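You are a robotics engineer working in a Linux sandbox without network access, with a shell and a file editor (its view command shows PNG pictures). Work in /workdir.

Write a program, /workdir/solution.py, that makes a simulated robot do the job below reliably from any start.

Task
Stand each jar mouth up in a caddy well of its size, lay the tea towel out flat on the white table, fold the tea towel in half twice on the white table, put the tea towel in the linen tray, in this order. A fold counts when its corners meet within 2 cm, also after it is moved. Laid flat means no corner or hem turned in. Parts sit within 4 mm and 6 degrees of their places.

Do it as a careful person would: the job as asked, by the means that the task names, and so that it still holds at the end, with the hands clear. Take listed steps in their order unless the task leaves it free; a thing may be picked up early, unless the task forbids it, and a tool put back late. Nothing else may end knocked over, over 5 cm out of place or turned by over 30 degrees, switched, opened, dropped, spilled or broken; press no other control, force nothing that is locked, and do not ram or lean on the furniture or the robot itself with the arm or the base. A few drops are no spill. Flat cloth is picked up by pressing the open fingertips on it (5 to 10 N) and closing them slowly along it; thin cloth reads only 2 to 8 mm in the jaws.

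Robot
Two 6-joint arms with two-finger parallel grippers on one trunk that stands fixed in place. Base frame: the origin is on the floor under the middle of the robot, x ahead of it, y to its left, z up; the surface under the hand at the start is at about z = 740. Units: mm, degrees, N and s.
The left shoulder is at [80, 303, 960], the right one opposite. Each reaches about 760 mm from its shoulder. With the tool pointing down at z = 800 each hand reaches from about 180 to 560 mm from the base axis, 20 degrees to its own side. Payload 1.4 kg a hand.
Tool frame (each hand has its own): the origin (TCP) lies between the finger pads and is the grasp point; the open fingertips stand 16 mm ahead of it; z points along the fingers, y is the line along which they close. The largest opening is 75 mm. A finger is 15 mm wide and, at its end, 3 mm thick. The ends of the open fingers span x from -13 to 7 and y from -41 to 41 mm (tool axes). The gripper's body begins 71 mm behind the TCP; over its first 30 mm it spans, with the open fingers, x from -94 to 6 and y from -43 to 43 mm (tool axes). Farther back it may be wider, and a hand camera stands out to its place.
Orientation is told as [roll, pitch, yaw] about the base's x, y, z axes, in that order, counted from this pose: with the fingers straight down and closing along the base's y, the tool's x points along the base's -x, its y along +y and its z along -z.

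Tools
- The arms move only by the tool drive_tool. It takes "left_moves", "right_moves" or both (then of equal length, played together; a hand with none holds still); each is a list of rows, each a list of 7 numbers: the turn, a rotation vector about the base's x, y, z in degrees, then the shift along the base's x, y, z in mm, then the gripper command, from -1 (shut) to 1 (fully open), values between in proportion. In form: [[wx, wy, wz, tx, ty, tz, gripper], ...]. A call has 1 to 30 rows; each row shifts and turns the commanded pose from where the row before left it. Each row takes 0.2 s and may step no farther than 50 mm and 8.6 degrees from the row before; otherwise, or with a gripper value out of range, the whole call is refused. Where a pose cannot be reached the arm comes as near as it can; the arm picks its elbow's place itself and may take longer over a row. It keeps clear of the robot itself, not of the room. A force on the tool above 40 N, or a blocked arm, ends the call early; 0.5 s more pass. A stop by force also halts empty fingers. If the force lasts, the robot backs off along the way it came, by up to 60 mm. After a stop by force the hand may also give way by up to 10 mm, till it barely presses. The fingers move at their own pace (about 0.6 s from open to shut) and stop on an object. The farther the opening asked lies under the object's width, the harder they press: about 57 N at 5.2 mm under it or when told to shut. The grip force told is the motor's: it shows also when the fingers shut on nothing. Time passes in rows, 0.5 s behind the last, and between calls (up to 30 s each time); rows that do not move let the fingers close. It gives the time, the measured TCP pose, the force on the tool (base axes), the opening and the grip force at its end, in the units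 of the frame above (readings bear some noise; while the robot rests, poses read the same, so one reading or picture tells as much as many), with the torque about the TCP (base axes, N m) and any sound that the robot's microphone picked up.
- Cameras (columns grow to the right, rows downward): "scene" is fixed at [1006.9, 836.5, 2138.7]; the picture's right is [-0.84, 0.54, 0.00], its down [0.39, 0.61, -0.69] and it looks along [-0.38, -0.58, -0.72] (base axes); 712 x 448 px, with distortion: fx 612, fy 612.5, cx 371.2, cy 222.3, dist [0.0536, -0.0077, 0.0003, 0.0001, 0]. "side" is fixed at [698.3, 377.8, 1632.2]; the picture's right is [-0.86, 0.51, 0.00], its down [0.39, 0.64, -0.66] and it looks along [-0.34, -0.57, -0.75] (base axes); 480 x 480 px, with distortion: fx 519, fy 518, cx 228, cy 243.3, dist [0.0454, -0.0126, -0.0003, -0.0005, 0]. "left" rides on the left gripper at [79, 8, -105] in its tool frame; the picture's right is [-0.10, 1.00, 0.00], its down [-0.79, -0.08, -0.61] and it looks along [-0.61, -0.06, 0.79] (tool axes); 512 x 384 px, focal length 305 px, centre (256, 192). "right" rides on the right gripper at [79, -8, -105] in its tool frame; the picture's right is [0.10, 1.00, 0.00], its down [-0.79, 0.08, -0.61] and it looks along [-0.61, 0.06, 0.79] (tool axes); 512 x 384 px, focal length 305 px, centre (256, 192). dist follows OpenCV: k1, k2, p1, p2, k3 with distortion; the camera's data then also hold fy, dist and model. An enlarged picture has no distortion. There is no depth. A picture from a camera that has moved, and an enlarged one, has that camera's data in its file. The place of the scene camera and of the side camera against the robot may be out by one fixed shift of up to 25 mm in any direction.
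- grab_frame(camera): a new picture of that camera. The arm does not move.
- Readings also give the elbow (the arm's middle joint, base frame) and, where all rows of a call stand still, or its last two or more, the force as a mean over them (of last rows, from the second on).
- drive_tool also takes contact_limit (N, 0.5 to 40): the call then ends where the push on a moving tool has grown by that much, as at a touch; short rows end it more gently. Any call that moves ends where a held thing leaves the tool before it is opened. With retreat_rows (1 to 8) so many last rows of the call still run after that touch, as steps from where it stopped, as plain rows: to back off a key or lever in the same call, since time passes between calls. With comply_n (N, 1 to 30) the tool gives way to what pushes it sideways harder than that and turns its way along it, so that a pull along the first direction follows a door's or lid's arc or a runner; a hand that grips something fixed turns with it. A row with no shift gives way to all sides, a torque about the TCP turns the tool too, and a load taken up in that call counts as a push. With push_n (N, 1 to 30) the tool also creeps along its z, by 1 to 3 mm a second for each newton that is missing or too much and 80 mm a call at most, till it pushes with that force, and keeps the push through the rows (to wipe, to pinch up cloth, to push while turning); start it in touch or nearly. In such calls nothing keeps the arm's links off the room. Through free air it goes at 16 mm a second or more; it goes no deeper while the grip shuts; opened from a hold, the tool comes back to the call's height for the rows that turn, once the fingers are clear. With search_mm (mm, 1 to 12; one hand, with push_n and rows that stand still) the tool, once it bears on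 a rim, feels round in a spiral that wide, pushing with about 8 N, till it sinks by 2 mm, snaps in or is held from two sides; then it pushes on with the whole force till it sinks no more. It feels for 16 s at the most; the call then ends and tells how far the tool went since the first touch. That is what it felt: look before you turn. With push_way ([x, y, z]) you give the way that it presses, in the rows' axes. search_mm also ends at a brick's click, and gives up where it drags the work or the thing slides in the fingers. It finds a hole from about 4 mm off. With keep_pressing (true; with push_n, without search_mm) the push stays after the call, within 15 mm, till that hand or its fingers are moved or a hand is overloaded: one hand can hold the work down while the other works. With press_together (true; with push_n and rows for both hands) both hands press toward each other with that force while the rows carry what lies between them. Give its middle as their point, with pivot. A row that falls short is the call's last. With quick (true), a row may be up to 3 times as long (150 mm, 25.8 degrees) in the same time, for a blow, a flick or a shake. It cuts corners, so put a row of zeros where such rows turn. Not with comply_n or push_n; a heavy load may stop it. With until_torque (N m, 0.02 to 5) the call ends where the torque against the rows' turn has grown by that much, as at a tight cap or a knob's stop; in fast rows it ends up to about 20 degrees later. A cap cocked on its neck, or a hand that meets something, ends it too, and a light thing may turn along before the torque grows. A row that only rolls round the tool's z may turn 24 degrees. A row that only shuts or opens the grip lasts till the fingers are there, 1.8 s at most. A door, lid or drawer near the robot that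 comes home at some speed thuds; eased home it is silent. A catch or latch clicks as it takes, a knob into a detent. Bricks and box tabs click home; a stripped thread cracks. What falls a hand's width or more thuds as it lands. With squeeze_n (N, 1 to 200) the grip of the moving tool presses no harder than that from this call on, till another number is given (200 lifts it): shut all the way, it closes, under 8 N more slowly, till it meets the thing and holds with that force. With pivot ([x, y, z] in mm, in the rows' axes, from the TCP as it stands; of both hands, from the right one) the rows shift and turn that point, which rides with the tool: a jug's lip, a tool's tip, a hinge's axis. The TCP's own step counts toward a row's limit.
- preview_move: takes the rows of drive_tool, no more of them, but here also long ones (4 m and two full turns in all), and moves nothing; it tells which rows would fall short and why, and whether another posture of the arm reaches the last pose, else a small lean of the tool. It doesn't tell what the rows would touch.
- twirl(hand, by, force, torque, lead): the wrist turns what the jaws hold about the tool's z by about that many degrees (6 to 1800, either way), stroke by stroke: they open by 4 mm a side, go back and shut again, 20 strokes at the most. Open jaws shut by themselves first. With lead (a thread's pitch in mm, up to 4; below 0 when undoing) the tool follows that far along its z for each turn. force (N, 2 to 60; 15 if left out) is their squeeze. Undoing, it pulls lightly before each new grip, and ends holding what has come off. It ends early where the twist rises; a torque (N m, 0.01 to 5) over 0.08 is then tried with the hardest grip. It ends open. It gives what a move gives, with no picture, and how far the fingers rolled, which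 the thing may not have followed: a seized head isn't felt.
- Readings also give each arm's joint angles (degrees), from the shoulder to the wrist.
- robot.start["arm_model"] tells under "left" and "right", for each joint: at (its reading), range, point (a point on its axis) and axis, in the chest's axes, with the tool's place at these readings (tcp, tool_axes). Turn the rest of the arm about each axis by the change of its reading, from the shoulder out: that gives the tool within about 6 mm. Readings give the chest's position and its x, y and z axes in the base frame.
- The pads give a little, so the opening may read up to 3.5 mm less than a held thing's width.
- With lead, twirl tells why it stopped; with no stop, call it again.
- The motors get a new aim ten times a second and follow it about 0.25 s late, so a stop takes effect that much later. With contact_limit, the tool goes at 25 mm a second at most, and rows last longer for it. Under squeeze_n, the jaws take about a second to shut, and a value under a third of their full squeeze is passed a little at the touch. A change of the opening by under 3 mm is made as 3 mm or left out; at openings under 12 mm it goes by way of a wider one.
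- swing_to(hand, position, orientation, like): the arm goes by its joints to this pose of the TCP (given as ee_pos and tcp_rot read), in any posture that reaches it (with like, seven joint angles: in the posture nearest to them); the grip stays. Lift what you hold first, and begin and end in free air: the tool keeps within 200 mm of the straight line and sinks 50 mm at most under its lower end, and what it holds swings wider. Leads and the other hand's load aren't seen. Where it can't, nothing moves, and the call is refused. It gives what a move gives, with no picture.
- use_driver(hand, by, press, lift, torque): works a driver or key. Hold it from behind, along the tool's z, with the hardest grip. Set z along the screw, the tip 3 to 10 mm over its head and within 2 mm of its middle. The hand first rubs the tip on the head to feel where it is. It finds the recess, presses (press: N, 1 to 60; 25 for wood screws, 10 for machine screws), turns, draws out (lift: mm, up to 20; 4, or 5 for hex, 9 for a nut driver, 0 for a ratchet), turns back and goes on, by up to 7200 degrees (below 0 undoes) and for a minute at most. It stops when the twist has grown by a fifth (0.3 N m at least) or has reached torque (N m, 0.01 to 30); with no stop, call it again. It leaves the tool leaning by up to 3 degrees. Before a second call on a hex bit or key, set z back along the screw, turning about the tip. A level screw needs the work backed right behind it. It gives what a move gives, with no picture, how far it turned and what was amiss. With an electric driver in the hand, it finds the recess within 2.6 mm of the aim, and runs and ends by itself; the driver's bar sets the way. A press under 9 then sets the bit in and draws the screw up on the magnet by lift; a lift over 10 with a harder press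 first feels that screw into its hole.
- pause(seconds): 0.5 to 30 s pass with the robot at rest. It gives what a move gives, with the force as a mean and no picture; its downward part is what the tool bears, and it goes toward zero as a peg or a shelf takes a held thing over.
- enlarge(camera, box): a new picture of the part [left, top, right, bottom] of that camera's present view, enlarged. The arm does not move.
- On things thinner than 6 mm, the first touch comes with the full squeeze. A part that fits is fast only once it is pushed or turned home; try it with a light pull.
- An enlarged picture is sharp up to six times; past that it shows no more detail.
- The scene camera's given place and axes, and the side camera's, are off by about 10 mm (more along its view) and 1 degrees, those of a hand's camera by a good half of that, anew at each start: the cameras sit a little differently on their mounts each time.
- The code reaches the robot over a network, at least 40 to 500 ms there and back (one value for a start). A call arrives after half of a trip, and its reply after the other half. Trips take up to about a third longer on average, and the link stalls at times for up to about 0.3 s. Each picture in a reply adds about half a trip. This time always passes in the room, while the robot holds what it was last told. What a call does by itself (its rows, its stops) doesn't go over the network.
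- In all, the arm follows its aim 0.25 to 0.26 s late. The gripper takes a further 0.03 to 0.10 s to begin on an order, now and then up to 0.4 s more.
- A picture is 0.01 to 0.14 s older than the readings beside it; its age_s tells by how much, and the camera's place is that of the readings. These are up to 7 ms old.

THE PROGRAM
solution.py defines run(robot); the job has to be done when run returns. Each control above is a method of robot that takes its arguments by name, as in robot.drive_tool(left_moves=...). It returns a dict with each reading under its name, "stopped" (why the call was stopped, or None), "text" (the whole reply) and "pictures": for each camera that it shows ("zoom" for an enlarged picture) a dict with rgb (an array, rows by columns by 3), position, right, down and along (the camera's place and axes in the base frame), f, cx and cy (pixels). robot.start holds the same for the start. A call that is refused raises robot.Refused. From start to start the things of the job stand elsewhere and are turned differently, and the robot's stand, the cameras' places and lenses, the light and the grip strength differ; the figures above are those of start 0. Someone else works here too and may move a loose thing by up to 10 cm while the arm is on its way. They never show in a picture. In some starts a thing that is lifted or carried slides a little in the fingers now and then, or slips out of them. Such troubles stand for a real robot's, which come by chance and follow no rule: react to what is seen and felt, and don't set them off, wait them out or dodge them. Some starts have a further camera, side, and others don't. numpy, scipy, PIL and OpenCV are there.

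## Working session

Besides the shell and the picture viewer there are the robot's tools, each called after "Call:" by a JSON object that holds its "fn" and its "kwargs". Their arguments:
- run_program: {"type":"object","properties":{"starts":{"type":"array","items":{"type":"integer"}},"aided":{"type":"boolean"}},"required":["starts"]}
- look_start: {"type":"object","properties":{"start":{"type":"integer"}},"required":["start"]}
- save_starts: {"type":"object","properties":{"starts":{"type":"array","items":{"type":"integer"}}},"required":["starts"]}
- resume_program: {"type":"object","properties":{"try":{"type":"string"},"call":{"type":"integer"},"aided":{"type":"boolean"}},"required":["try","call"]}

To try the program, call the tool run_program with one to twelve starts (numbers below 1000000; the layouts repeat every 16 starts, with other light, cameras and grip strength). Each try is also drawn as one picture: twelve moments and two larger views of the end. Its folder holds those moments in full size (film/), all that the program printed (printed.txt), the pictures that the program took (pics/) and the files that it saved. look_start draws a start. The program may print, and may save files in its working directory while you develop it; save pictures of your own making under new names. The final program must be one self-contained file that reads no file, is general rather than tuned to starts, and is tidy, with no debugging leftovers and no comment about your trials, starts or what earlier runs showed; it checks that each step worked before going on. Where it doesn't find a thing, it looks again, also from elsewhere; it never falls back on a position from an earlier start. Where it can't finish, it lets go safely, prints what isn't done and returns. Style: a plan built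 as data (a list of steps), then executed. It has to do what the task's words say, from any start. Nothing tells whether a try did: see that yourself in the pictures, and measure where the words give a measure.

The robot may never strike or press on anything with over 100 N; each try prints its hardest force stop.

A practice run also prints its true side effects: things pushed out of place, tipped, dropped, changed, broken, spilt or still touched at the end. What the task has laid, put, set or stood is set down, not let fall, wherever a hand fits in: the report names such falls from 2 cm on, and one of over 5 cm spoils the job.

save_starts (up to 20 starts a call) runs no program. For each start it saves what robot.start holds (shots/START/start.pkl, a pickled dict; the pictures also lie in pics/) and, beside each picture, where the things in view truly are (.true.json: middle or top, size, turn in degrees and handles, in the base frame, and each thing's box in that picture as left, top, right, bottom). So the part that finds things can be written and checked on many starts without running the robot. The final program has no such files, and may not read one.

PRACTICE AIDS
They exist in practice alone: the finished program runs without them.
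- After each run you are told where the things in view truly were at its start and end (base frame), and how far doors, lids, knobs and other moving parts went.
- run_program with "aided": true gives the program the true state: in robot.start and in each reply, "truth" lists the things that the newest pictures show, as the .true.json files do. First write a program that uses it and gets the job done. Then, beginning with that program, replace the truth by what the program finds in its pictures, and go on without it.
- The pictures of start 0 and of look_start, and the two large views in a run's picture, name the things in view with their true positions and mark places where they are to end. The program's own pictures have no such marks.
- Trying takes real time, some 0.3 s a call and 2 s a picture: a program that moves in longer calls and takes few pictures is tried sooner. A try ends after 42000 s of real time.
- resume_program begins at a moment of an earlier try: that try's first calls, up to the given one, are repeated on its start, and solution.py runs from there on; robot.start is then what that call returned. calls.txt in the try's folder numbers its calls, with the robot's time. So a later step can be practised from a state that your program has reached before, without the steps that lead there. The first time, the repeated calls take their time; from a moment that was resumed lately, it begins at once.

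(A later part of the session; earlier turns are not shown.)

```bash
cd /workdir && cat src/30_view.py src/35_calib.py
```

```text
# ---------------------------------------------------------------------------------------- pictures

def picture_pose(picture):
    left, _, right = np.linalg.svd(np.array([picture[k] for k in ("right", "down", "along")]).T)
    return np.array(picture["position"], float), left @ right


def sample(image, pixels, outside=np.nan):
    """The image's values at pixel positions, which are given in an array of any shape."""
    shape = pixels.shape[:-1]
    grid = np.clip(pixels, -1e4, 1e4).astype(np.float32).reshape(-1, shape[-1], 2)
    values = cv2.remap(image, grid, None, cv2.INTER_LINEAR, borderValue=(outside,) * 4)
    return values.reshape(shape + image.shape[2:])


def blur(image, sigma):
    return cv2.GaussianBlur(image.astype(np.float32), (0, 0), sigma)


def disc(radius):
    size = 2 * max(int(round(radius)), 1) + 1
    return cv2.getStructuringElement(cv2.MORPH_ELLIPSE, (size, size))


class Camera:
    """A camera that is fixed in the room or, with `arm`, rides on a hand."""

    def __init__(self, name, picture, arm=None):
        self.name, self.arm = name, arm
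        self.given_pose = picture_pose(picture)
        self.focal, self.centre = picture["f"], np.array([picture["cx"], picture["cy"]])
        self.size = np.array(picture["rgb"].shape[1::-1])
        self.error = np.zeros(6)

    def pose(self, read=None, sense=None):
        if self.arm:
            joints = self.arm.joints if read is None else self.arm.to_true(read, sense)
            return self.arm.camera(joints)
        position, axes = self.given_pose
        return position + axes @ self.error[:3], axes @ from_rotvec(self.error[3:])

    def pixels(self, points, pose):
        """Where points show in the whole picture, from one camera pose or from many."""
        position, axes = pose
        local = (points - position[..., None, :]) @ axes
        return self.centre + self.focal * local[..., :2] / np.maximum(local[..., 2:], 1.0)


class View:
    """An undistorted picture with the pose of its camera and the places of the arms in it."""

    def __init__(self, camera, picture, arms):
        self.camera, self.rgb = camera, np.asarray(picture["rgb"], np.uint8)
        self.focal, self.centre = picture["f"], np.array([picture["cx"], picture["cy"]]) - 0.5
        self.size = np.array(self.rgb.shape[1::-1])
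        self.filled = np.ones(self.rgb.shape[:2], np.uint8)
        if picture.get("dist") is not None:
            ideal = np.array([[self.focal, 0, self.centre[0]], [0, self.focal, self.centre[1]], UP])
            lens = ideal.copy()
            lens[1, 1] = picture["fy"]
            self.rgb, self.filled = (cv2.undistort(image, lens, np.array(picture["dist"], float), None, ideal)
                                     for image in (self.rgb, self.filled))
        self.postures = [(arm, arm.read, arm.sense, arm.width) for arm in arms]
        self.posture = ()
        if camera.arm:
            (position, axes), (place, mount) = picture_pose(picture), CAMERA_MOUNT[camera.name]
            tool = axes @ mount.T
            self.posture = (camera.arm.inverse(position - tool @ place, tool), camera.arm.sense)
        self.refresh()

    def refresh(self):
        """Takes over the latest calibration."""
        self.position, self.axes = self.camera.pose(*self.posture)
        return self

    def depth(self, points):
        return (points - self.position) @ self.axes[:, 2]

    def scale(self, point):
        """Pixels to the mm at a point."""
        return self.focal / max(self.depth(point), 1.0)

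    def project(self, points):
        local = (points - self.position) @ self.axes
        return self.centre + self.focal * local[..., :2] / np.maximum(local[..., 2:], 1e-2)

    def shows(self, point):
        return self.depth(point) > 40 and (abs(2 * self.project(point) - self.size) < self.size).all()

    def rays(self, pixels):
        return at_height((np.asarray(pixels, float) - self.centre) / self.focal, 1.0) @ self.axes.T

    def on_plane(self, pixels, z):
        rays = self.rays(pixels)
        return self.position + rays * (z - self.position[2]) / np.minimum(rays[..., 2:], -1e-3)

    def unhidden(self):
        """1 where the picture shows the room, 0 where the robot may be in the way."""
        rim = heading(np.arange(0, 2 * np.pi, np.pi / 4))[:, :2] @ self.axes[:, :2].T
        slab = np.stack(np.meshgrid(np.linspace(-1, 1, 5), np.linspace(-1, 1, 15)), -1) * TRUNK_HALF
        mast = np.linspace(at_height(MAST_PLACE, TRUNK_TOP), at_height(MAST_PLACE, 1500.0), 8)
        bodies = [np.array([at_height(TRUNK_MIDDLE + slab, z) for z in (TRUNK_BOTTOM, TRUNK_TOP)]),
                  mast[:, None] + MAST_RADIUS * rim]
        for arm, read, sense, width in self.postures:
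            centres, radii = arm.balls(arm.to_true(read, sense), width)
            parts = [range(7), range(5, 10), range(10, 17), range(15, 20), range(20, 24)]
            if arm is not self.camera.arm:
                parts += [range(20, 27), range(27, 30), (25, 26, 30, 31), range(31, 37), range(36, 41)]
                bodies.append(np.array([centres[-1], arm.base - 40 * UP])[:, None] + 46 * rim)
            bodies += [centres[part, None] + (radii[part, None, None] + 3) * rim for part in map(list, parts)]
        mask = cv2.erode(self.filled, disc(2))
        for body in bodies:
            body = body[self.depth(body) > 15]
            if len(body) > 2:
                cv2.fillConvexPoly(mask, cv2.convexHull(self.project(body).astype(np.int32)), 0)
        return mask.astype(np.float32)

    def find_edges(self, image, points, normals, reach):
        """Looks across an outline for the steepest drop in brightness, going outward.

        The outline is level; `normals` point out of it. Returns the pixels found, the outline's
        normals in the picture and the strength of each edge (0 where there is none).
        """
        pixels = self.project(points)
        along = unit(self.project(points + 0.5 * np.cross(normals, UP)) - pixels)
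        across = along[:, ::-1] * [-1, 1]
        across *= np.sign(((self.project(points + 0.5 * normals) - pixels) * across).sum(1))[:, None]
        offsets = np.arange(-np.ceil(reach) - 1, np.ceil(reach) + 1.1, 0.5)
        profile = sample(image, pixels[:, None] + offsets[:, None] * across[:, None])
        drop = np.nan_to_num(profile[:, :-2] - profile[:, 2:])
        best = drop[:, 1:-1].argmax(axis=1) + 1
        before, peak, after = (drop[np.arange(len(best)), best + i] for i in (-1, 0, 1))
        valid = ~np.isnan(profile).any(axis=1) & (peak >= np.maximum(before, after))
        shift = offsets[best + 1] + 0.25 * (before - after) / np.minimum(before - 2 * peak + after, -1e-6)
        return pixels + (shift * valid)[:, None] * across, across, peak * valid * (self.depth(points) > 40)


# ------------------------------------------------------------------------------------- calibration

CADDY_HALF, CADDY_TOP = np.array([143.0, 40.0]), TABLE_Z + 34
WELL_PLACES, WELL_RADII = np.array([-110.0, -48.0, 23.0, 101.0]), np.array([22.0, 22.0, 29.0, 29.0])
TABLE_HALF = np.array([465.0, 290.0])
TRAY_HALF, TRAY_TOP, TRAY_FLOOR = np.array([127.5, 107.5]), TABLE_Z + 25, TABLE_Z + 4

OFFSET_SPREAD = np.array([1.5, 0.7, 0.9, 2.0, 2.5, 5.0]) * DEG
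MOUNT_SPREAD = np.array([5, 4, 6, 0.4 * DEG, 0.4 * DEG, 0.4 * DEG])
STAND_SPREAD = np.array([20, 20, 25, 1.5 * DEG, 1.5 * DEG, 1.5 * DEG])
JOINT_SCATTER = np.array([0.08, 0.08, 0.1, 0.15, 0.12, 0.12]) * DEG


@dataclass
class Outline:
    """A level edge of a thing, in its own axes; the colour mix falls off along the normals."""
    points: np.ndarray
    normals: np.ndarray
    mix: tuple
    is_rim: bool = False


def rectangle_outline(half, z, step, mix, inset=4.0, is_rim=False):
    points, normals = [], []
    for axis, sign in itertools.product((0, 1), (-1, 1)):
        for t in np.arange(inset - half[1 - axis], half[1 - axis] - inset, step):
            points.append(np.roll([sign * half[axis], t], axis))
            normals.append(np.roll([sign, 0], axis))
    return Outline(at_height(points, z), at_height(normals, 0.0), mix, is_rim)


def well_outline():
    ring = heading(np.arange(0, 2 * np.pi, np.pi / 16))
    points = [radius * ring + [x, 0, CADDY_TOP] for x, radius in zip(WELL_PLACES, WELL_RADII)]
    return Outline(np.vstack(points), np.vstack([-ring] * 4), (1, 0, 0))


class Landmark:
    """A rigid, oblong thing of known shape; `place` is its x, y and heading."""

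    def __init__(self, place, half, top, outlines):
        self.place, self.half, self.top, self.outlines = np.array(place, float), half, top, outlines

    @classmethod
    def caddy(cls, place):
        edge = rectangle_outline(CADDY_HALF, CADDY_TOP, 7, (1, 0, -0.6))
        return cls(place, CADDY_HALF, CADDY_TOP, [well_outline(), edge])

    @classmethod
    def table(cls, place):
        return cls(place, TABLE_HALF, TABLE_Z, [rectangle_outline(TABLE_HALF, TABLE_Z, 14, (0, 0.4, 0.6))])

    @classmethod
    def tray(cls, place):
        rim = rectangle_outline(TRAY_HALF, TRAY_TOP, 7, (0.3, 0.4, 0.3), inset=18, is_rim=True)
        return cls(place, TRAY_HALF, TRAY_TOP, [rim])

    @property
    def axes(self):
        return turn_about(2, self.place[2])

    @property
    def middle(self):
        return at_height(self.place, self.top)

    @property
    def corners(self):
        return self.to_room(at_height(self.half * [[1, 1], [-1, 1], [-1, -1], [1, -1]], self.top))

    def to_room(self, points):
        return points @ self.axes.T + at_height(self.place, 0.0)

    def to_own(self, points):
        return (points - at_height(self.place, 0.0)) @ self.axes

    def outside(self, points):
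        """How far points lie outside the footprint; below 0 inside it."""
        beyond = abs(self.to_own(at_height(points, 0.0))[..., :2]) - self.half
        return norm(np.maximum(beyond, 0)) + np.minimum(beyond.max(axis=-1), 0)


def solve_pose(view, points, pixels, across, tolerance):
    """Shifts a view's pose till points fall on their edges. Returns the weighted system and misses."""
    firmness = np.diag(1 / np.array([40, 40, 40, 8 * DEG, 8 * DEG, 8 * DEG]) ** 2) * 10
    for step in range(5):
        local = (points - view.position) @ view.axes
        lever = across * view.focal / local[:, 2:]
        pull = at_height(lever, -(lever * local[:, :2]).sum(1) / local[:, 2]) @ view.axes.T
        misses = ((view.project(points) - pixels) * across).sum(axis=1)
        system = np.column_stack([-pull, np.cross(pull, points - view.position), misses])
        system /= np.sqrt(1 + (misses / tolerance) ** 2)[:, None]
        if step < 4:
            slopes = system[:, :6]
            change = -np.linalg.solve(slopes.T @ slopes + firmness, slopes.T @ system[:, 6])
            view.position, view.axes = view.position + change[:3], from_rotvec(change[3:]) @ view.axes
    return system, misses


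def match_outline(view, landmark, reach):
    """The camera's pose in a landmark's axes and the root of its information matrix, or None."""
    picture = blur(view.rgb, 0.9)
    picture[view.unhidden() == 0] = np.nan
    images = [picture @ np.float32(outline.mix) for outline in landmark.outlines]
    fine = max(0.5, 0.25 * view.scale(landmark.middle))
    for span in np.geomspace(max(reach, 4 * fine), 4 * fine, 5):
        found, shown = [], 0
        for outline, image in zip(landmark.outlines, images):
            points, normals = landmark.to_room(outline.points), outline.normals @ landmark.axes.T
            if outline.is_rim:
                normals = normals * np.sign(((view.position - points) * normals).sum(1))[:, None]
            pixels, across, strength = view.find_edges(image, points, normals, span)
            found.append(np.hstack([points, pixels, across])[strength > 3.5])
            shown += np.isfinite(sample(image, view.project(points))).sum()
        found = np.vstack(found)
        if len(found) < 25:
            return None
        system, misses = solve_pose(view, found[:, :3], found[:, 3:5], found[:, 5:], span / 4)
    good = (abs(misses) < 2 * fine).sum()
    if good < max(25, 0.45 * shown):
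        return None
    root = np.linalg.qr(system, mode="r")[:6] / (0.6 * fine * np.sqrt(good / 15))
    return landmark, landmark.to_own(view.position), landmark.axes.T @ view.axes, root


class Calibration:
    """Fits joint offsets, camera mounts and the landmarks' places to all sightings so far."""

    def __init__(self, arms, cameras):
        self.unknowns = [(arm.offset, OFFSET_SPREAD) for arm in arms]
        self.unknowns += [(arm.mount_error, MOUNT_SPREAD) for arm in arms]
        self.unknowns += [(camera.error, STAND_SPREAD) for camera in cameras if not camera.arm]
        self.sightings, self.fingertips = [], {}
        self.solve()

    def add_landmark(self, landmark):
        self.unknowns.append((landmark.place, None))
        return landmark

    def spread_over(self, *blocks):
        """A Jacobian over all unknowns, from pairs of an unknown and its block."""
        height = len(blocks[0][1])
        return np.hstack([sum((block for owner, block in blocks if owner is values),
                              np.zeros((height, len(values)))) for values, _ in self.unknowns])

    def slopes(self, camera, posture, landmark):
        """How a camera's pose against a landmark changes with the unknowns, and with joint scatter."""
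        position, axes = camera.pose(*posture)
        slide = np.zeros((6, 3))
        slide[:2, :2], slide[:3, 2], slide[5, 2] = np.eye(2), np.cross(UP, position - landmark.middle), 1
        if not camera.arm:
            blocks, scatter = [(camera.error, block_diag(axes, axes))], np.zeros((6, 6))
        else:
            joints = camera.arm.to_true(*posture)
            swing, tool = camera.arm.jacobian(joints, position), camera.arm.forward(joints)[1]
            blocks = [(camera.arm.offset, swing), (camera.arm.mount_error, block_diag(tool, tool))]
            scatter = swing * JOINT_SCATTER
        return self.spread_over((landmark.place, -slide), *blocks), scatter

    def sighting_system(self, camera, posture, matches):
        position, axes = camera.pose(*posture)
        rows, scatters = [], []
        for landmark, seen_from, seen_axes, root in matches:
            gap = np.concatenate([position - landmark.to_room(seen_from),
                                  to_rotvec(axes @ (landmark.axes @ seen_axes).T)])
            slopes, scatter = self.slopes(camera, posture, landmark)
            rows.append(np.column_stack([root[:, :6] @ slopes, root[:, :6] @ gap + root[:, 6]]))
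            scatters.append(root[:, :6] @ scatter)
        scatter = np.vstack(scatters)
        return np.linalg.solve(np.linalg.cholesky(np.eye(len(scatter)) + scatter @ scatter.T),
                               np.vstack(rows))

    def fingertip_system(self, camera, pixels):
        arm, nudge = camera.arm, 1e-4

        def predicted():
            return camera.pixels(SEEN_FINGERTIPS, arm.camera_in_tool()).ravel()

        now, slopes = predicted(), np.zeros((4, 6))
        for i in range(6):
            arm.mount_error[i] += nudge
            slopes[:, i] = (predicted() - now) / nudge
            arm.mount_error[i] -= nudge
        return np.column_stack([self.spread_over((arm.mount_error, slopes)), now - pixels.ravel()])

    def solve(self):
        firmness = np.concatenate([[1e-6, 1e-6, 1e-2] if spread is None else spread ** -2.0
                                   for _, spread in self.unknowns])
        for tolerance in (300, 30, 6, 3, 3):
            drift = np.concatenate([values * (spread is not None) for values, spread in self.unknowns])
            systems = [self.sighting_system(*sighting) for sighting in self.sightings]
            systems += [self.fingertip_system(*item) for item in self.fingertips.items()]
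            system = np.vstack(systems + [np.zeros((1, len(drift) + 1))])
            system /= np.sqrt(1 + (system[:, -1:] / tolerance) ** 2)
            slopes, self.misses = system[:, :-1], system[:, -1]
            self.covariance = np.linalg.inv(slopes.T @ slopes + np.diag(firmness))
            change = -self.covariance @ (slopes.T @ self.misses + firmness * drift)
            for values, _ in self.unknowns:
                values += change[:len(values)]
                change = change[len(values):]

    def register(self, view, landmarks, reach_mm=8.0):
        """Adds what a view shows of some landmarks; returns those that were recognised."""
        start, matches = (view.position, view.axes), []
        for landmark in landmarks:
            view.position, view.axes = start
            reach = reach_mm * view.focal / norm(landmark.middle - view.position)
            matches.append(match_outline(view, landmark, reach))
        matches = [match for match in matches if match]
        if matches:
            self.sightings.append((view.camera, view.posture, matches))
        view.refresh()
        return [match[0] for match in matches]

    def worth(self, camera, joints, landmark):
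        """How much a picture of a landmark, taken from these joint angles, would teach."""
        slopes, _ = self.slopes(camera, (joints - camera.arm.offset, np.zeros(6)), landmark)
        slopes = slopes / np.array([2, 2, 2, 0.3 * DEG, 0.3 * DEG, 0.3 * DEG])[:, None]
        return np.linalg.slogdet(np.eye(6) + slopes @ self.covariance @ slopes.T)[1]


SEEN_FINGERTIPS = np.array([[4.0, -39.0, 16.0], [4.0, 39.0, 16.0]])


def find_fingertips(camera, views):
    """The pixels of the two open fingertips, which stay dark while the background changes."""
    brightest = blur(np.sort([view.rgb.mean(axis=2, dtype=np.float32) for view in views], 0)[-2:].mean(0), 0.7)
    tips = []
    for expected in camera.pixels(SEEN_FINGERTIPS, camera.arm.camera_in_tool()):
        grid = expected + np.stack(np.meshgrid(*[np.arange(-36, 36, 0.25)] * 2), axis=-1)
        patch = sample(brightest, grid)
        dark = patch < (np.percentile(patch, 3) + np.median(patch)) / 2
        _, labels = cv2.connectedComponents(dark.astype(np.uint8))
        at_foot = labels[-1][dark[-1]]
        if not len(at_foot):
            return None
        finger = grid[labels == np.bincount(at_foot).argmax()]
        top = np.sort(finger[:, 1])[min(20, len(finger) - 1)]
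        if top < grid[4, 0, 1]:
            return None
        tips.append([finger[finger[:, 1] < top + 4, 0].mean() + 0.5, top + 0.5])
    return np.array(tips)
```

```bash
cd /workdir && cat src/42_jars_see.py src/45_room.py src/50_station.py src/55_survey.py
```

```text
# ------------------------------------------------------------------------------------ seeing jars

@dataclass(frozen=True)
class JarKind:
    name: str
    radius: float
    height: float

    @property
    def shoulder(self):
        return self.height - 22

    @property
    def rings(self):
        """Height and radius of the dark rings that the glass shows at its lip and its shoulder."""
        return (self.height - 1.5, self.radius - 4.7), (self.shoulder + 1, self.radius - 1)


JAR_KINDS = (JarKind("small", 21.0, 66.0), JarKind("large", 28.0, 94.0))


@dataclass(eq=False)
class Jar:
    kind: JarKind
    foot: np.ndarray
    well: int = None

    @property
    def top(self):
        return self.foot[2] + self.kind.height

    def distance(self, points):
        return outside_prism(norm(points[..., :2] - self.foot[:2]) - self.kind.radius, points[..., 2] - self.top)


def dark_lines(view, point, tolerance):
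    """How much each pixel lies on, or within `tolerance` mm of, a thin dark line near a point."""
    scale = view.scale(point)
    shade = np.log(blur(view.rgb, max(0.5, 0.3 * scale)).mean(axis=2) + 20)
    depth = cv2.morphologyEx(shade, cv2.MORPH_BLACKHAT, disc(max(2, 2.2 * scale)))
    depth = np.maximum(depth - 1.5 * np.median(depth), 0)
    lines = blur(depth / (depth + 0.12), max(0.5, tolerance * scale))
    return np.where(view.unhidden() > 0, lines, np.float32(np.nan))


def jar_lines(kind, foot, eye, axes=np.eye(3)):
    """The dark lines of a jar as seen from `eye`, from its foot: points and their weights."""
    toward = (eye - foot) @ axes
    angles = np.arange(0, 2 * np.pi, np.pi / 14)
    graze = np.arccos(min(kind.radius / norm(toward[:2]), 1))
    (lip, lip_radius), (shoulder, shoulder_radius) = kind.rings
    parts = [at_height(lip_radius * heading(angles), lip),
             at_height(shoulder_radius * heading(bearing(toward) + np.linspace(-1.8, 1.8, 16)), shoulder)]
    parts += [(kind.radius - 0.8) * heading(bearing(toward) + way * graze)
              + np.linspace(4, shoulder, 12)[:, None] * UP for way in (1, -1)]
    return np.vstack(parts) @ axes.T


def jar_scores(view, lines, kind, feet, axes=np.eye(3)):
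    """How well jars at these places, all near each other, match a view, and the share of them in sight."""
    points = jar_lines(kind, feet.mean(axis=0), view.position, axes)
    values = sample(lines, view.project(feet[:, None] + points))
    return np.nan_to_num(values).mean(axis=1), np.isfinite(values).mean(axis=1)


def square_steps(reach, step):
    steps = np.arange(-round(reach / step), round(reach / step) + 1) * step
    return at_height(np.stack(np.meshgrid(steps, steps), axis=-1).reshape(-1, 2), 0.0)


def fit_jar(views, kind, foot, reach, tolerance):
    """The place near `foot` where an upright jar matches the views best, and how far it stands out."""
    maps = [(view, dark_lines(view, foot, tolerance)) for view in views]

    def scores(feet):
        total, shown = np.sum([jar_scores(view, lines, kind, feet) for view, lines in maps], axis=0)
        return total / (shown + 0.1)

    for span, step in ((reach, 1.5), (1.5, 0.25)):
        feet = foot + square_steps(span, step)
        foot = feet[scores(feet).argmax()]
    around = scores(foot + 9 * heading(np.arange(0, 2 * np.pi, np.pi / 8)))
    return foot, scores(foot[None])[0] - around.mean()


def jar_candidates(views, table, kind, count=5):
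    """The places on or by the table where the views show most of a jar's lip and shoulder."""
    grid, score = Grid(table.middle, 600, 2), 0.0
    maps = [(view, dark_lines(view, view.on_plane(view.size / [2, 3], TABLE_Z), 1.5)) for view in views]
    for (height, radius), share in zip(kind.rings, (1.0, 0.5)):
        total = weight = 0.0
        for view, lines in maps:
            mapped = grid.map(view, lines, TABLE_Z + height, np.nan)
            total, weight = total + np.nan_to_num(mapped), weight + np.isfinite(mapped)
        distance = norm(square_steps(radius + 12, grid.cell)) - radius
        ring, band = (np.exp(-0.5 * (distance / width) ** 2) for width in (1.5, 6.0))
        kernel = (ring / ring.sum() - band / band.sum()).reshape(round(len(ring) ** 0.5), -1)
        score = score + share * cv2.filter2D(np.float32(total / (weight + 0.5)), -1, kernel)
    score *= table.outside(grid.points) < 0
    peaks = score == cv2.dilate(score, disc(8))
    return at_height(grid.points[peaks][np.argsort(-score[peaks])[:count]], TABLE_Z)


# ---------------------------------------------------------------------------------------- the room

SAFE_RADIUS, SAFE_HEIGHT = 490.0, TABLE_Z + 105


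class Room:
    """What is known to stand around the robot."""

    def __init__(self):
        self.table = self.tray = self.caddy = self.jars = None
        self.towel = np.zeros((0, 2))

    def from_towel(self, points):
        """Level distance from points to the towel, as it was last seen."""
        return norm(points[..., None, :2] - self.towel).min(axis=-1, initial=1e3)

    def before_wall(self, points):
        """How far points lie short of the wall, which runs along the table's far edge."""
        away = self.table.axes[:, 1] * np.sign(self.table.axes[:, 1] @ self.table.middle)
        return TABLE_HALF[1] - (points - self.table.middle) @ away

    def free_space(self, points, ignore=()):
        """Distance from points to the nearest thing, the table's top aside."""
        height = points[..., 2]
        beside = abs(points[..., :2] - TRUNK_MIDDLE) - TRUNK_HALF
        gaps = [outside_prism(outside_prism(beside[..., 0], beside[..., 1]),
                              np.maximum(height - TRUNK_TOP, TRUNK_BOTTOM - height)),
                norm(points[..., :2] - MAST_PLACE) - MAST_RADIUS - 30]
        if self.table:
            gaps.append(self.before_wall(points))
        for box in (self.caddy, self.tray):
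            if box and box not in ignore:
                gaps.append(outside_prism(box.outside(points), height - box.top))
        if self.jars is None:
            gaps.append(height - SAFE_HEIGHT)
        for jar in self.jars or ():
            if jar not in ignore:
                gaps.append(jar.distance(points))
        return np.min(gaps, axis=0)

    def clearance(self, arm, joints, opening=FULL_OPENING, ignore=(), lift=0.0):
        """Distance from an arm to the nearest thing.

        The fingertips may touch the table, and count as higher by `lift` against all else.
        """
        centres, radii = arm.balls(joints, opening)
        over_table = centres[..., 2] - TABLE_Z + np.where(radii < 6, 25, 0)
        gaps = np.minimum(self.free_space(centres + np.outer(radii < 9, lift * UP), ignore), over_table)
        if not self.table:
            gaps = np.minimum(gaps, SAFE_RADIUS - norm((centres - arm.base)[..., :2]))
        return np.minimum((gaps - radii).min(axis=-1), arm.own_gap(centres, radii))


def gap_between(arm, joints, other, other_joints, openings=(FULL_OPENING, FULL_OPENING)):
    """Distance between the two arms."""
    (mine, my_radii), (theirs, their_radii) = arm.balls(joints, openings[0]), other.balls(other_joints, openings[1])
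    squares = ((mine ** 2).sum(-1)[..., :, None] + (theirs ** 2).sum(-1)[..., None, :]
               - 2 * mine @ np.swapaxes(theirs, -1, -2))
    return (np.sqrt(np.maximum(squares, 0)) - my_radii[:, None] - their_radii).min(axis=(-1, -2))


# -------------------------------------------------------------------------- getting about, looking

FOLDED = np.array([0, -35, 115, 75, 0, 0]) * DEG
CLEAR_ROWS = 150


class Station:
    """The robot at its table: safe travel, pictures and the calibration."""

    def __init__(self, robot):
        self.rig, self.room = Rig(robot), Room()
        self.arms = self.rig.arms
        hands = {arm.name: arm for arm in self.arms}
        self.cameras = {name: Camera(name, picture, hands.get(name))
                        for name, picture in robot.start["pictures"].items()}
        self.fixed = [camera for camera in self.cameras.values() if not camera.arm]
        self.calibration = Calibration(self.arms, self.cameras.values())
        self.random = np.random.default_rng(0)

    def clearance(self, arm, joints, opening=FULL_OPENING, ignore=()):
        """Distance from an arm to the room and to the other arm as it stands."""
        other = self.rig.other(arm)
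        return np.minimum(self.room.clearance(arm, joints, opening, ignore),
                          gap_between(arm, joints, other, other.joints, (opening, other.width)) - 5)

    def route(self, arm, goal, ignore=()):
        """A joint path to the goal that keeps clear, by way of raised postures if need be."""
        start, opening = arm.joints, max(arm.opening, arm.width)
        ends = self.clearance(arm, np.array([start, goal]), opening, ignore)

        def detours(q):
            position, tool = arm.forward(q)
            poses = [position + 50 * UP, position + 110 * UP, position - 70 * tool[:, 2] + 40 * UP]
            postures = [q] + [arm.inverse(p, tool) for p in poses]
            postures += [q - np.array([0, lift, 0, 0, 0, 0]) * DEG for lift in (15, 30)]
            postures.append(np.concatenate([q[:1], FOLDED[1:]]))
            return [p for p in postures if p is q or arm.slack(p) > 0]

        def length(vias):
            return abs(np.diff([start, *vias, goal], axis=0)).max(axis=1).sum()

        for vias in sorted(itertools.product(detours(start), detours(goal)), key=length):
            legs = zip((start, *vias), (*vias, goal))
            path = np.vstack([np.linspace(a, b, int(abs(b - a).max() / (2.5 * DEG)) + 2) for a, b in legs])
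            way = np.concatenate([[0], np.cumsum(norm(np.diff(arm.forward(path)[0], axis=0)))])
            needed = np.minimum(22, np.minimum(ends[0] + 0.1 * way, ends[1] + 0.1 * (way[-1] - way)) - 3)
            if (self.clearance(arm, path, opening, ignore) > needed).all():
                return path
        raise Trouble(f"the {arm.name} arm has no clear way")

    def travel(self, arm, goal, ignore=(), speed=1.0, rest=1):
        if abs(goal - arm.joints).max() > 1.5 * DEG:
            self.rig.follow({arm: self.route(arm, goal, ignore)}, speed, rest=rest)

    def park(self, *arms, showing=np.zeros((0, 3))):
        """Folds arms away, each where it hides least of some points from the fixed cameras."""
        for arm in arms or self.arms:
            postures = FOLDED + np.outer([55, 90, 125, 20], [arm.side * DEG, 0, 0, 0, 0, 0])
            centres, radii = arm.balls(postures, arm.width)
            cost = 0.03 * abs(postures - arm.joints).max(axis=1) + [0, 0.03, 0.06, 0.06]
            for camera in self.fixed if len(showing) else ():
                eye = camera.pose()[0]
                beside = norm(np.cross(centres[:, :, None] - eye, unit(showing - eye)))
                cost += (beside < radii[:, None] + 15).any(axis=1).mean(axis=1)
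            self.travel(arm, postures[(cost + 9 * (self.clearance(arm, postures) < 25)).argmin()], rest=2)

    def look(self, camera, around=None):
        """A new view; with points `around`, enlarged to what holds them, or None if they are out of sight."""
        if around is not None:
            pixels = camera.pixels(around, camera.pose())
            low, high = (np.clip(edge, 0, camera.size).astype(int) for edge in (pixels.min(0), pixels.max(0)))
            if (high - low).min() < 12:
                return None
            if (camera.size / (high - low)).min() > 1.3:
                reply = self.rig.call("enlarge", camera=camera.name, box=[*low.tolist(), *high.tolist()])
                return View(camera, reply["pictures"]["zoom"], self.arms)
        return View(camera, self.rig.call("grab_frame", camera=camera.name)["pictures"][camera.name], self.arms)

    def watch(self, around):
        """Views of some points from the fixed cameras."""
        return [view for view in (self.look(camera, around) for camera in self.fixed) if view]

    def viewpoints(self, arm, points, weights=1.0, margin=15):
        """Clear postures that show much of some points, and how steeply they show each (0: not at all)."""
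        camera = self.cameras[arm.name]
        joints = self.random.uniform([-1.1, -0.9, 0.7, 0, -0.6, -1.75], [1.1, 1.2, 2.6, 1.45, 0.6, 1.75], (12000, 6))
        joints[:, 0] += bearing(points.mean(axis=0) - arm.base)
        joints = joints[arm.slack(joints) > 0]
        eyes, axes = arm.camera(joints)
        pixels = camera.pixels(points, (eyes, axes))
        beside = abs(pixels[..., 0] - camera.centre[0])
        lowest = CLEAR_ROWS + np.where(beside < 55, 120, np.maximum(beside - 110, 0))
        seen = (beside < camera.centre[0] - margin) & (pixels[..., 1] > margin) & (pixels[..., 1] < lowest)
        best = np.argsort(-(seen * weights).sum(axis=1), kind="stable")[:500]
        best = best[self.clearance(arm, joints[best]) > 28]
        sight = unit(eyes[best, None] - points)
        steepness = seen[best] * sight[..., 2]
        for z in (TRUNK_BOTTOM, TRUNK_TOP):
            crossing = points + sight * (z - points[:, 2:]) / np.maximum(sight[..., 2:], 1e-3)
            steepness *= (abs(crossing[..., :2] - TRUNK_MIDDLE) > TRUNK_HALF).any(axis=-1) | (eyes[best, 2:] < z)
        return joints[best], steepness

    def overlook(self, arms, points, enlarged=False):
        """Views, one for each arm listed, that together show as much of some points as can be."""
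        views, times_seen = [], np.zeros(len(points))
        for arm in arms:
            weights = 1 / (1 + 3 * times_seen) ** 2
            joints, steepness = self.viewpoints(arm, points, weights)
            if not steepness.any():
                continue
            gain = np.sqrt(steepness) @ weights * (1 - 0.03 * abs(joints - arm.joints).max(axis=1))
            self.travel(arm, joints[gain.argmax()], rest=2)
            times_seen += steepness[gain.argmax()]
            views.append(self.look(self.cameras[arm.name], surroundings(points, 30) if enlarged else None))
        return [view for view in views if view]


def surroundings(points, margin, rise=0.0):
    """The corners of boxes around points, for choosing what to enlarge."""
    steps = np.array(list(itertools.product((-margin, margin), (-margin, margin), (0, rise))))
    return (np.reshape(points, (-1, 1, 3)) + steps).reshape(-1, 3)


# ------------------------------------------------------------------------- getting to know the room

def sight_caddy(station, view):
    """Registers the caddy in a view whose pose may still be far out; tells whether it was seen."""
    room, calibration = station.room, station.calibration
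    found = view and find_caddy(view)
    if found:
        room.caddy = room.caddy or calibration.add_landmark(Landmark.caddy(found[0]))
        align_to_wells(view, room.caddy, found[1])
    if not (found and calibration.register(view, [room.caddy], reach_mm=7)):
        return False
    calibration.solve()
    return True


def search_caddy(station):
    """Sweeps the hands' cameras over the table till one shows the caddy."""
    for pitch, swivel, arm in itertools.product((75, 55), (0, -35, 35, -70, 70), station.arms):
        posture = np.array([swivel * arm.side, -35, 118, pitch, 0, 0]) * DEG
        if station.clearance(arm, posture) > 25:
            station.travel(arm, posture)
            if sight_caddy(station, station.look(station.cameras[arm.name])):
                return arm
    raise Trouble("the caddy is not in sight")


def calibrate_arm(station, arm, wanted=4):
    """Shows the caddy to a hand's camera from the postures that tell most about the arm."""
    camera, calibration, views, seen, failed = station.cameras[arm.name], station.calibration, [], 0, []

    def worth(joints):
        return (calibration.worth(camera, joints, caddy) - 0.4 * abs(joints - arm.joints).max()
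                - sum(4 * np.exp(-norm(arm.camera(joints)[0] - eye) / 100) for eye in failed))

    for _ in range(3 * wanted):
        caddy = station.room.caddy
        wells = caddy.to_room(np.array([[x, y, CADDY_TOP] for x in range(-135, 136, 45) for y in (-25, 25)]))
        postures, steepness = station.viewpoints(arm, wells, margin=15 if seen else 35)
        lowest = steepness.min(axis=1)
        if not lowest.any():
            continue
        station.travel(arm, max(postures[lowest > min(0.45, 0.75 * lowest.max())][:60], key=worth), rest=2)
        views.append(station.look(camera))
        view = views[-1]
        if view.scale(caddy.middle) < 0.62:
            view = station.look(camera, surroundings(caddy.corners, 25 if seen > 1 else 70))
        if not sight_caddy(station, view):
            failed.append(views[-1].position)
        elif (seen := seen + 1) == wanted:
            break
    if seen < 2:
        raise Trouble(f"the {arm.name} camera did not make out the caddy")
    return views


def calibrate_on_caddy(station):
    """Calibrates all cameras and both arms; fixed cameras that miss the caddy are given up."""
    first, views = search_caddy(station), []
    for arm in (first, station.rig.other(first)):
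        station.park(station.rig.other(arm))
        views += calibrate_arm(station, arm)
        around = at_height(arm.base, TABLE_Z) + square_steps(600, 100)
        views += station.overlook([arm] * 2, around[(around[:, 0] > 0) & (norm(around - arm.base) < 700)])
    corners = station.room.caddy.corners
    station.park(showing=corners)
    for camera in list(station.fixed):
        sight_caddy(station, station.look(camera, surroundings(corners, 130)))
        if not sight_caddy(station, station.look(camera, surroundings(corners, 30))):
            station.fixed.remove(camera)
    return views + [station.look(camera) for camera in station.fixed]


def table_points(table, step=90):
    points = table.to_room(at_height(square_steps(TABLE_HALF[0], step), TABLE_Z))
    return points[table.outside(points) < 0]


def calibrate_on_table(station, views):
    """Finds the table and refines the calibration on its edges and on the fingertips."""
    room, calibration = station.room, station.calibration
    clarity, place = find_table([view.refresh() for view in views], room.caddy)
    if clarity < 0.35:
        raise Trouble("the white table is not in sight")
    room.table = calibration.add_landmark(Landmark.table(place))
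    views = views + station.overlook(station.arms * 2, table_points(room.table))
    for arm in station.arms:
        camera = station.cameras[arm.name]
        tips = find_fingertips(camera, [view for view in views if view.camera is camera])
        if tips is not None:
            calibration.fingertips[camera] = tips
    earlier = len(calibration.sightings)
    for reach in (22, 8):
        del calibration.sightings[earlier:]
        for view in views:
            calibration.register(view.refresh(), [room.table, room.caddy], reach)
        calibration.solve()
    if calibration.misses.std() > 1.6:
        raise Trouble("the pictures do not agree with each other")
    return [view.refresh() for view in views]


def locate_tray(station, views):
    room = station.room
    clarity, place = find_tray(views, room.table, room.caddy)
    if clarity < 0.3:
        raise Trouble("the linen tray is not in sight")
    room.tray = Landmark.tray(place)


def locate_jars(station, views):
    """Finds the jars that stand on the table; those in wells stay as they are known."""
    room, found = station.room, []
    for kind in JAR_KINDS:
        for foot in jar_candidates(views, room.table, kind):
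            found.append((*fit_jar([view for view in views if view.shows(foot + 50 * UP)], kind, foot, 5, 1.0), kind))
    room.jars = [jar for jar in room.jars or () if jar.well is not None]
    for foot, contrast, kind in sorted(found, key=lambda candidate: -candidate[1]):
        jar = Jar(kind, foot)
        wells = sum(fits(jar, well) for well in range(len(WELL_PLACES)))
        if (contrast > 0.055 and room.free_space(foot) > kind.radius - 5
                and sum(other.kind is kind for other in room.jars) < wells):
            room.jars.append(jar)


def survey(station):
    views = calibrate_on_table(station, calibrate_on_caddy(station))
    locate_tray(station, views)
    locate_jars(station, views)
    return views
```

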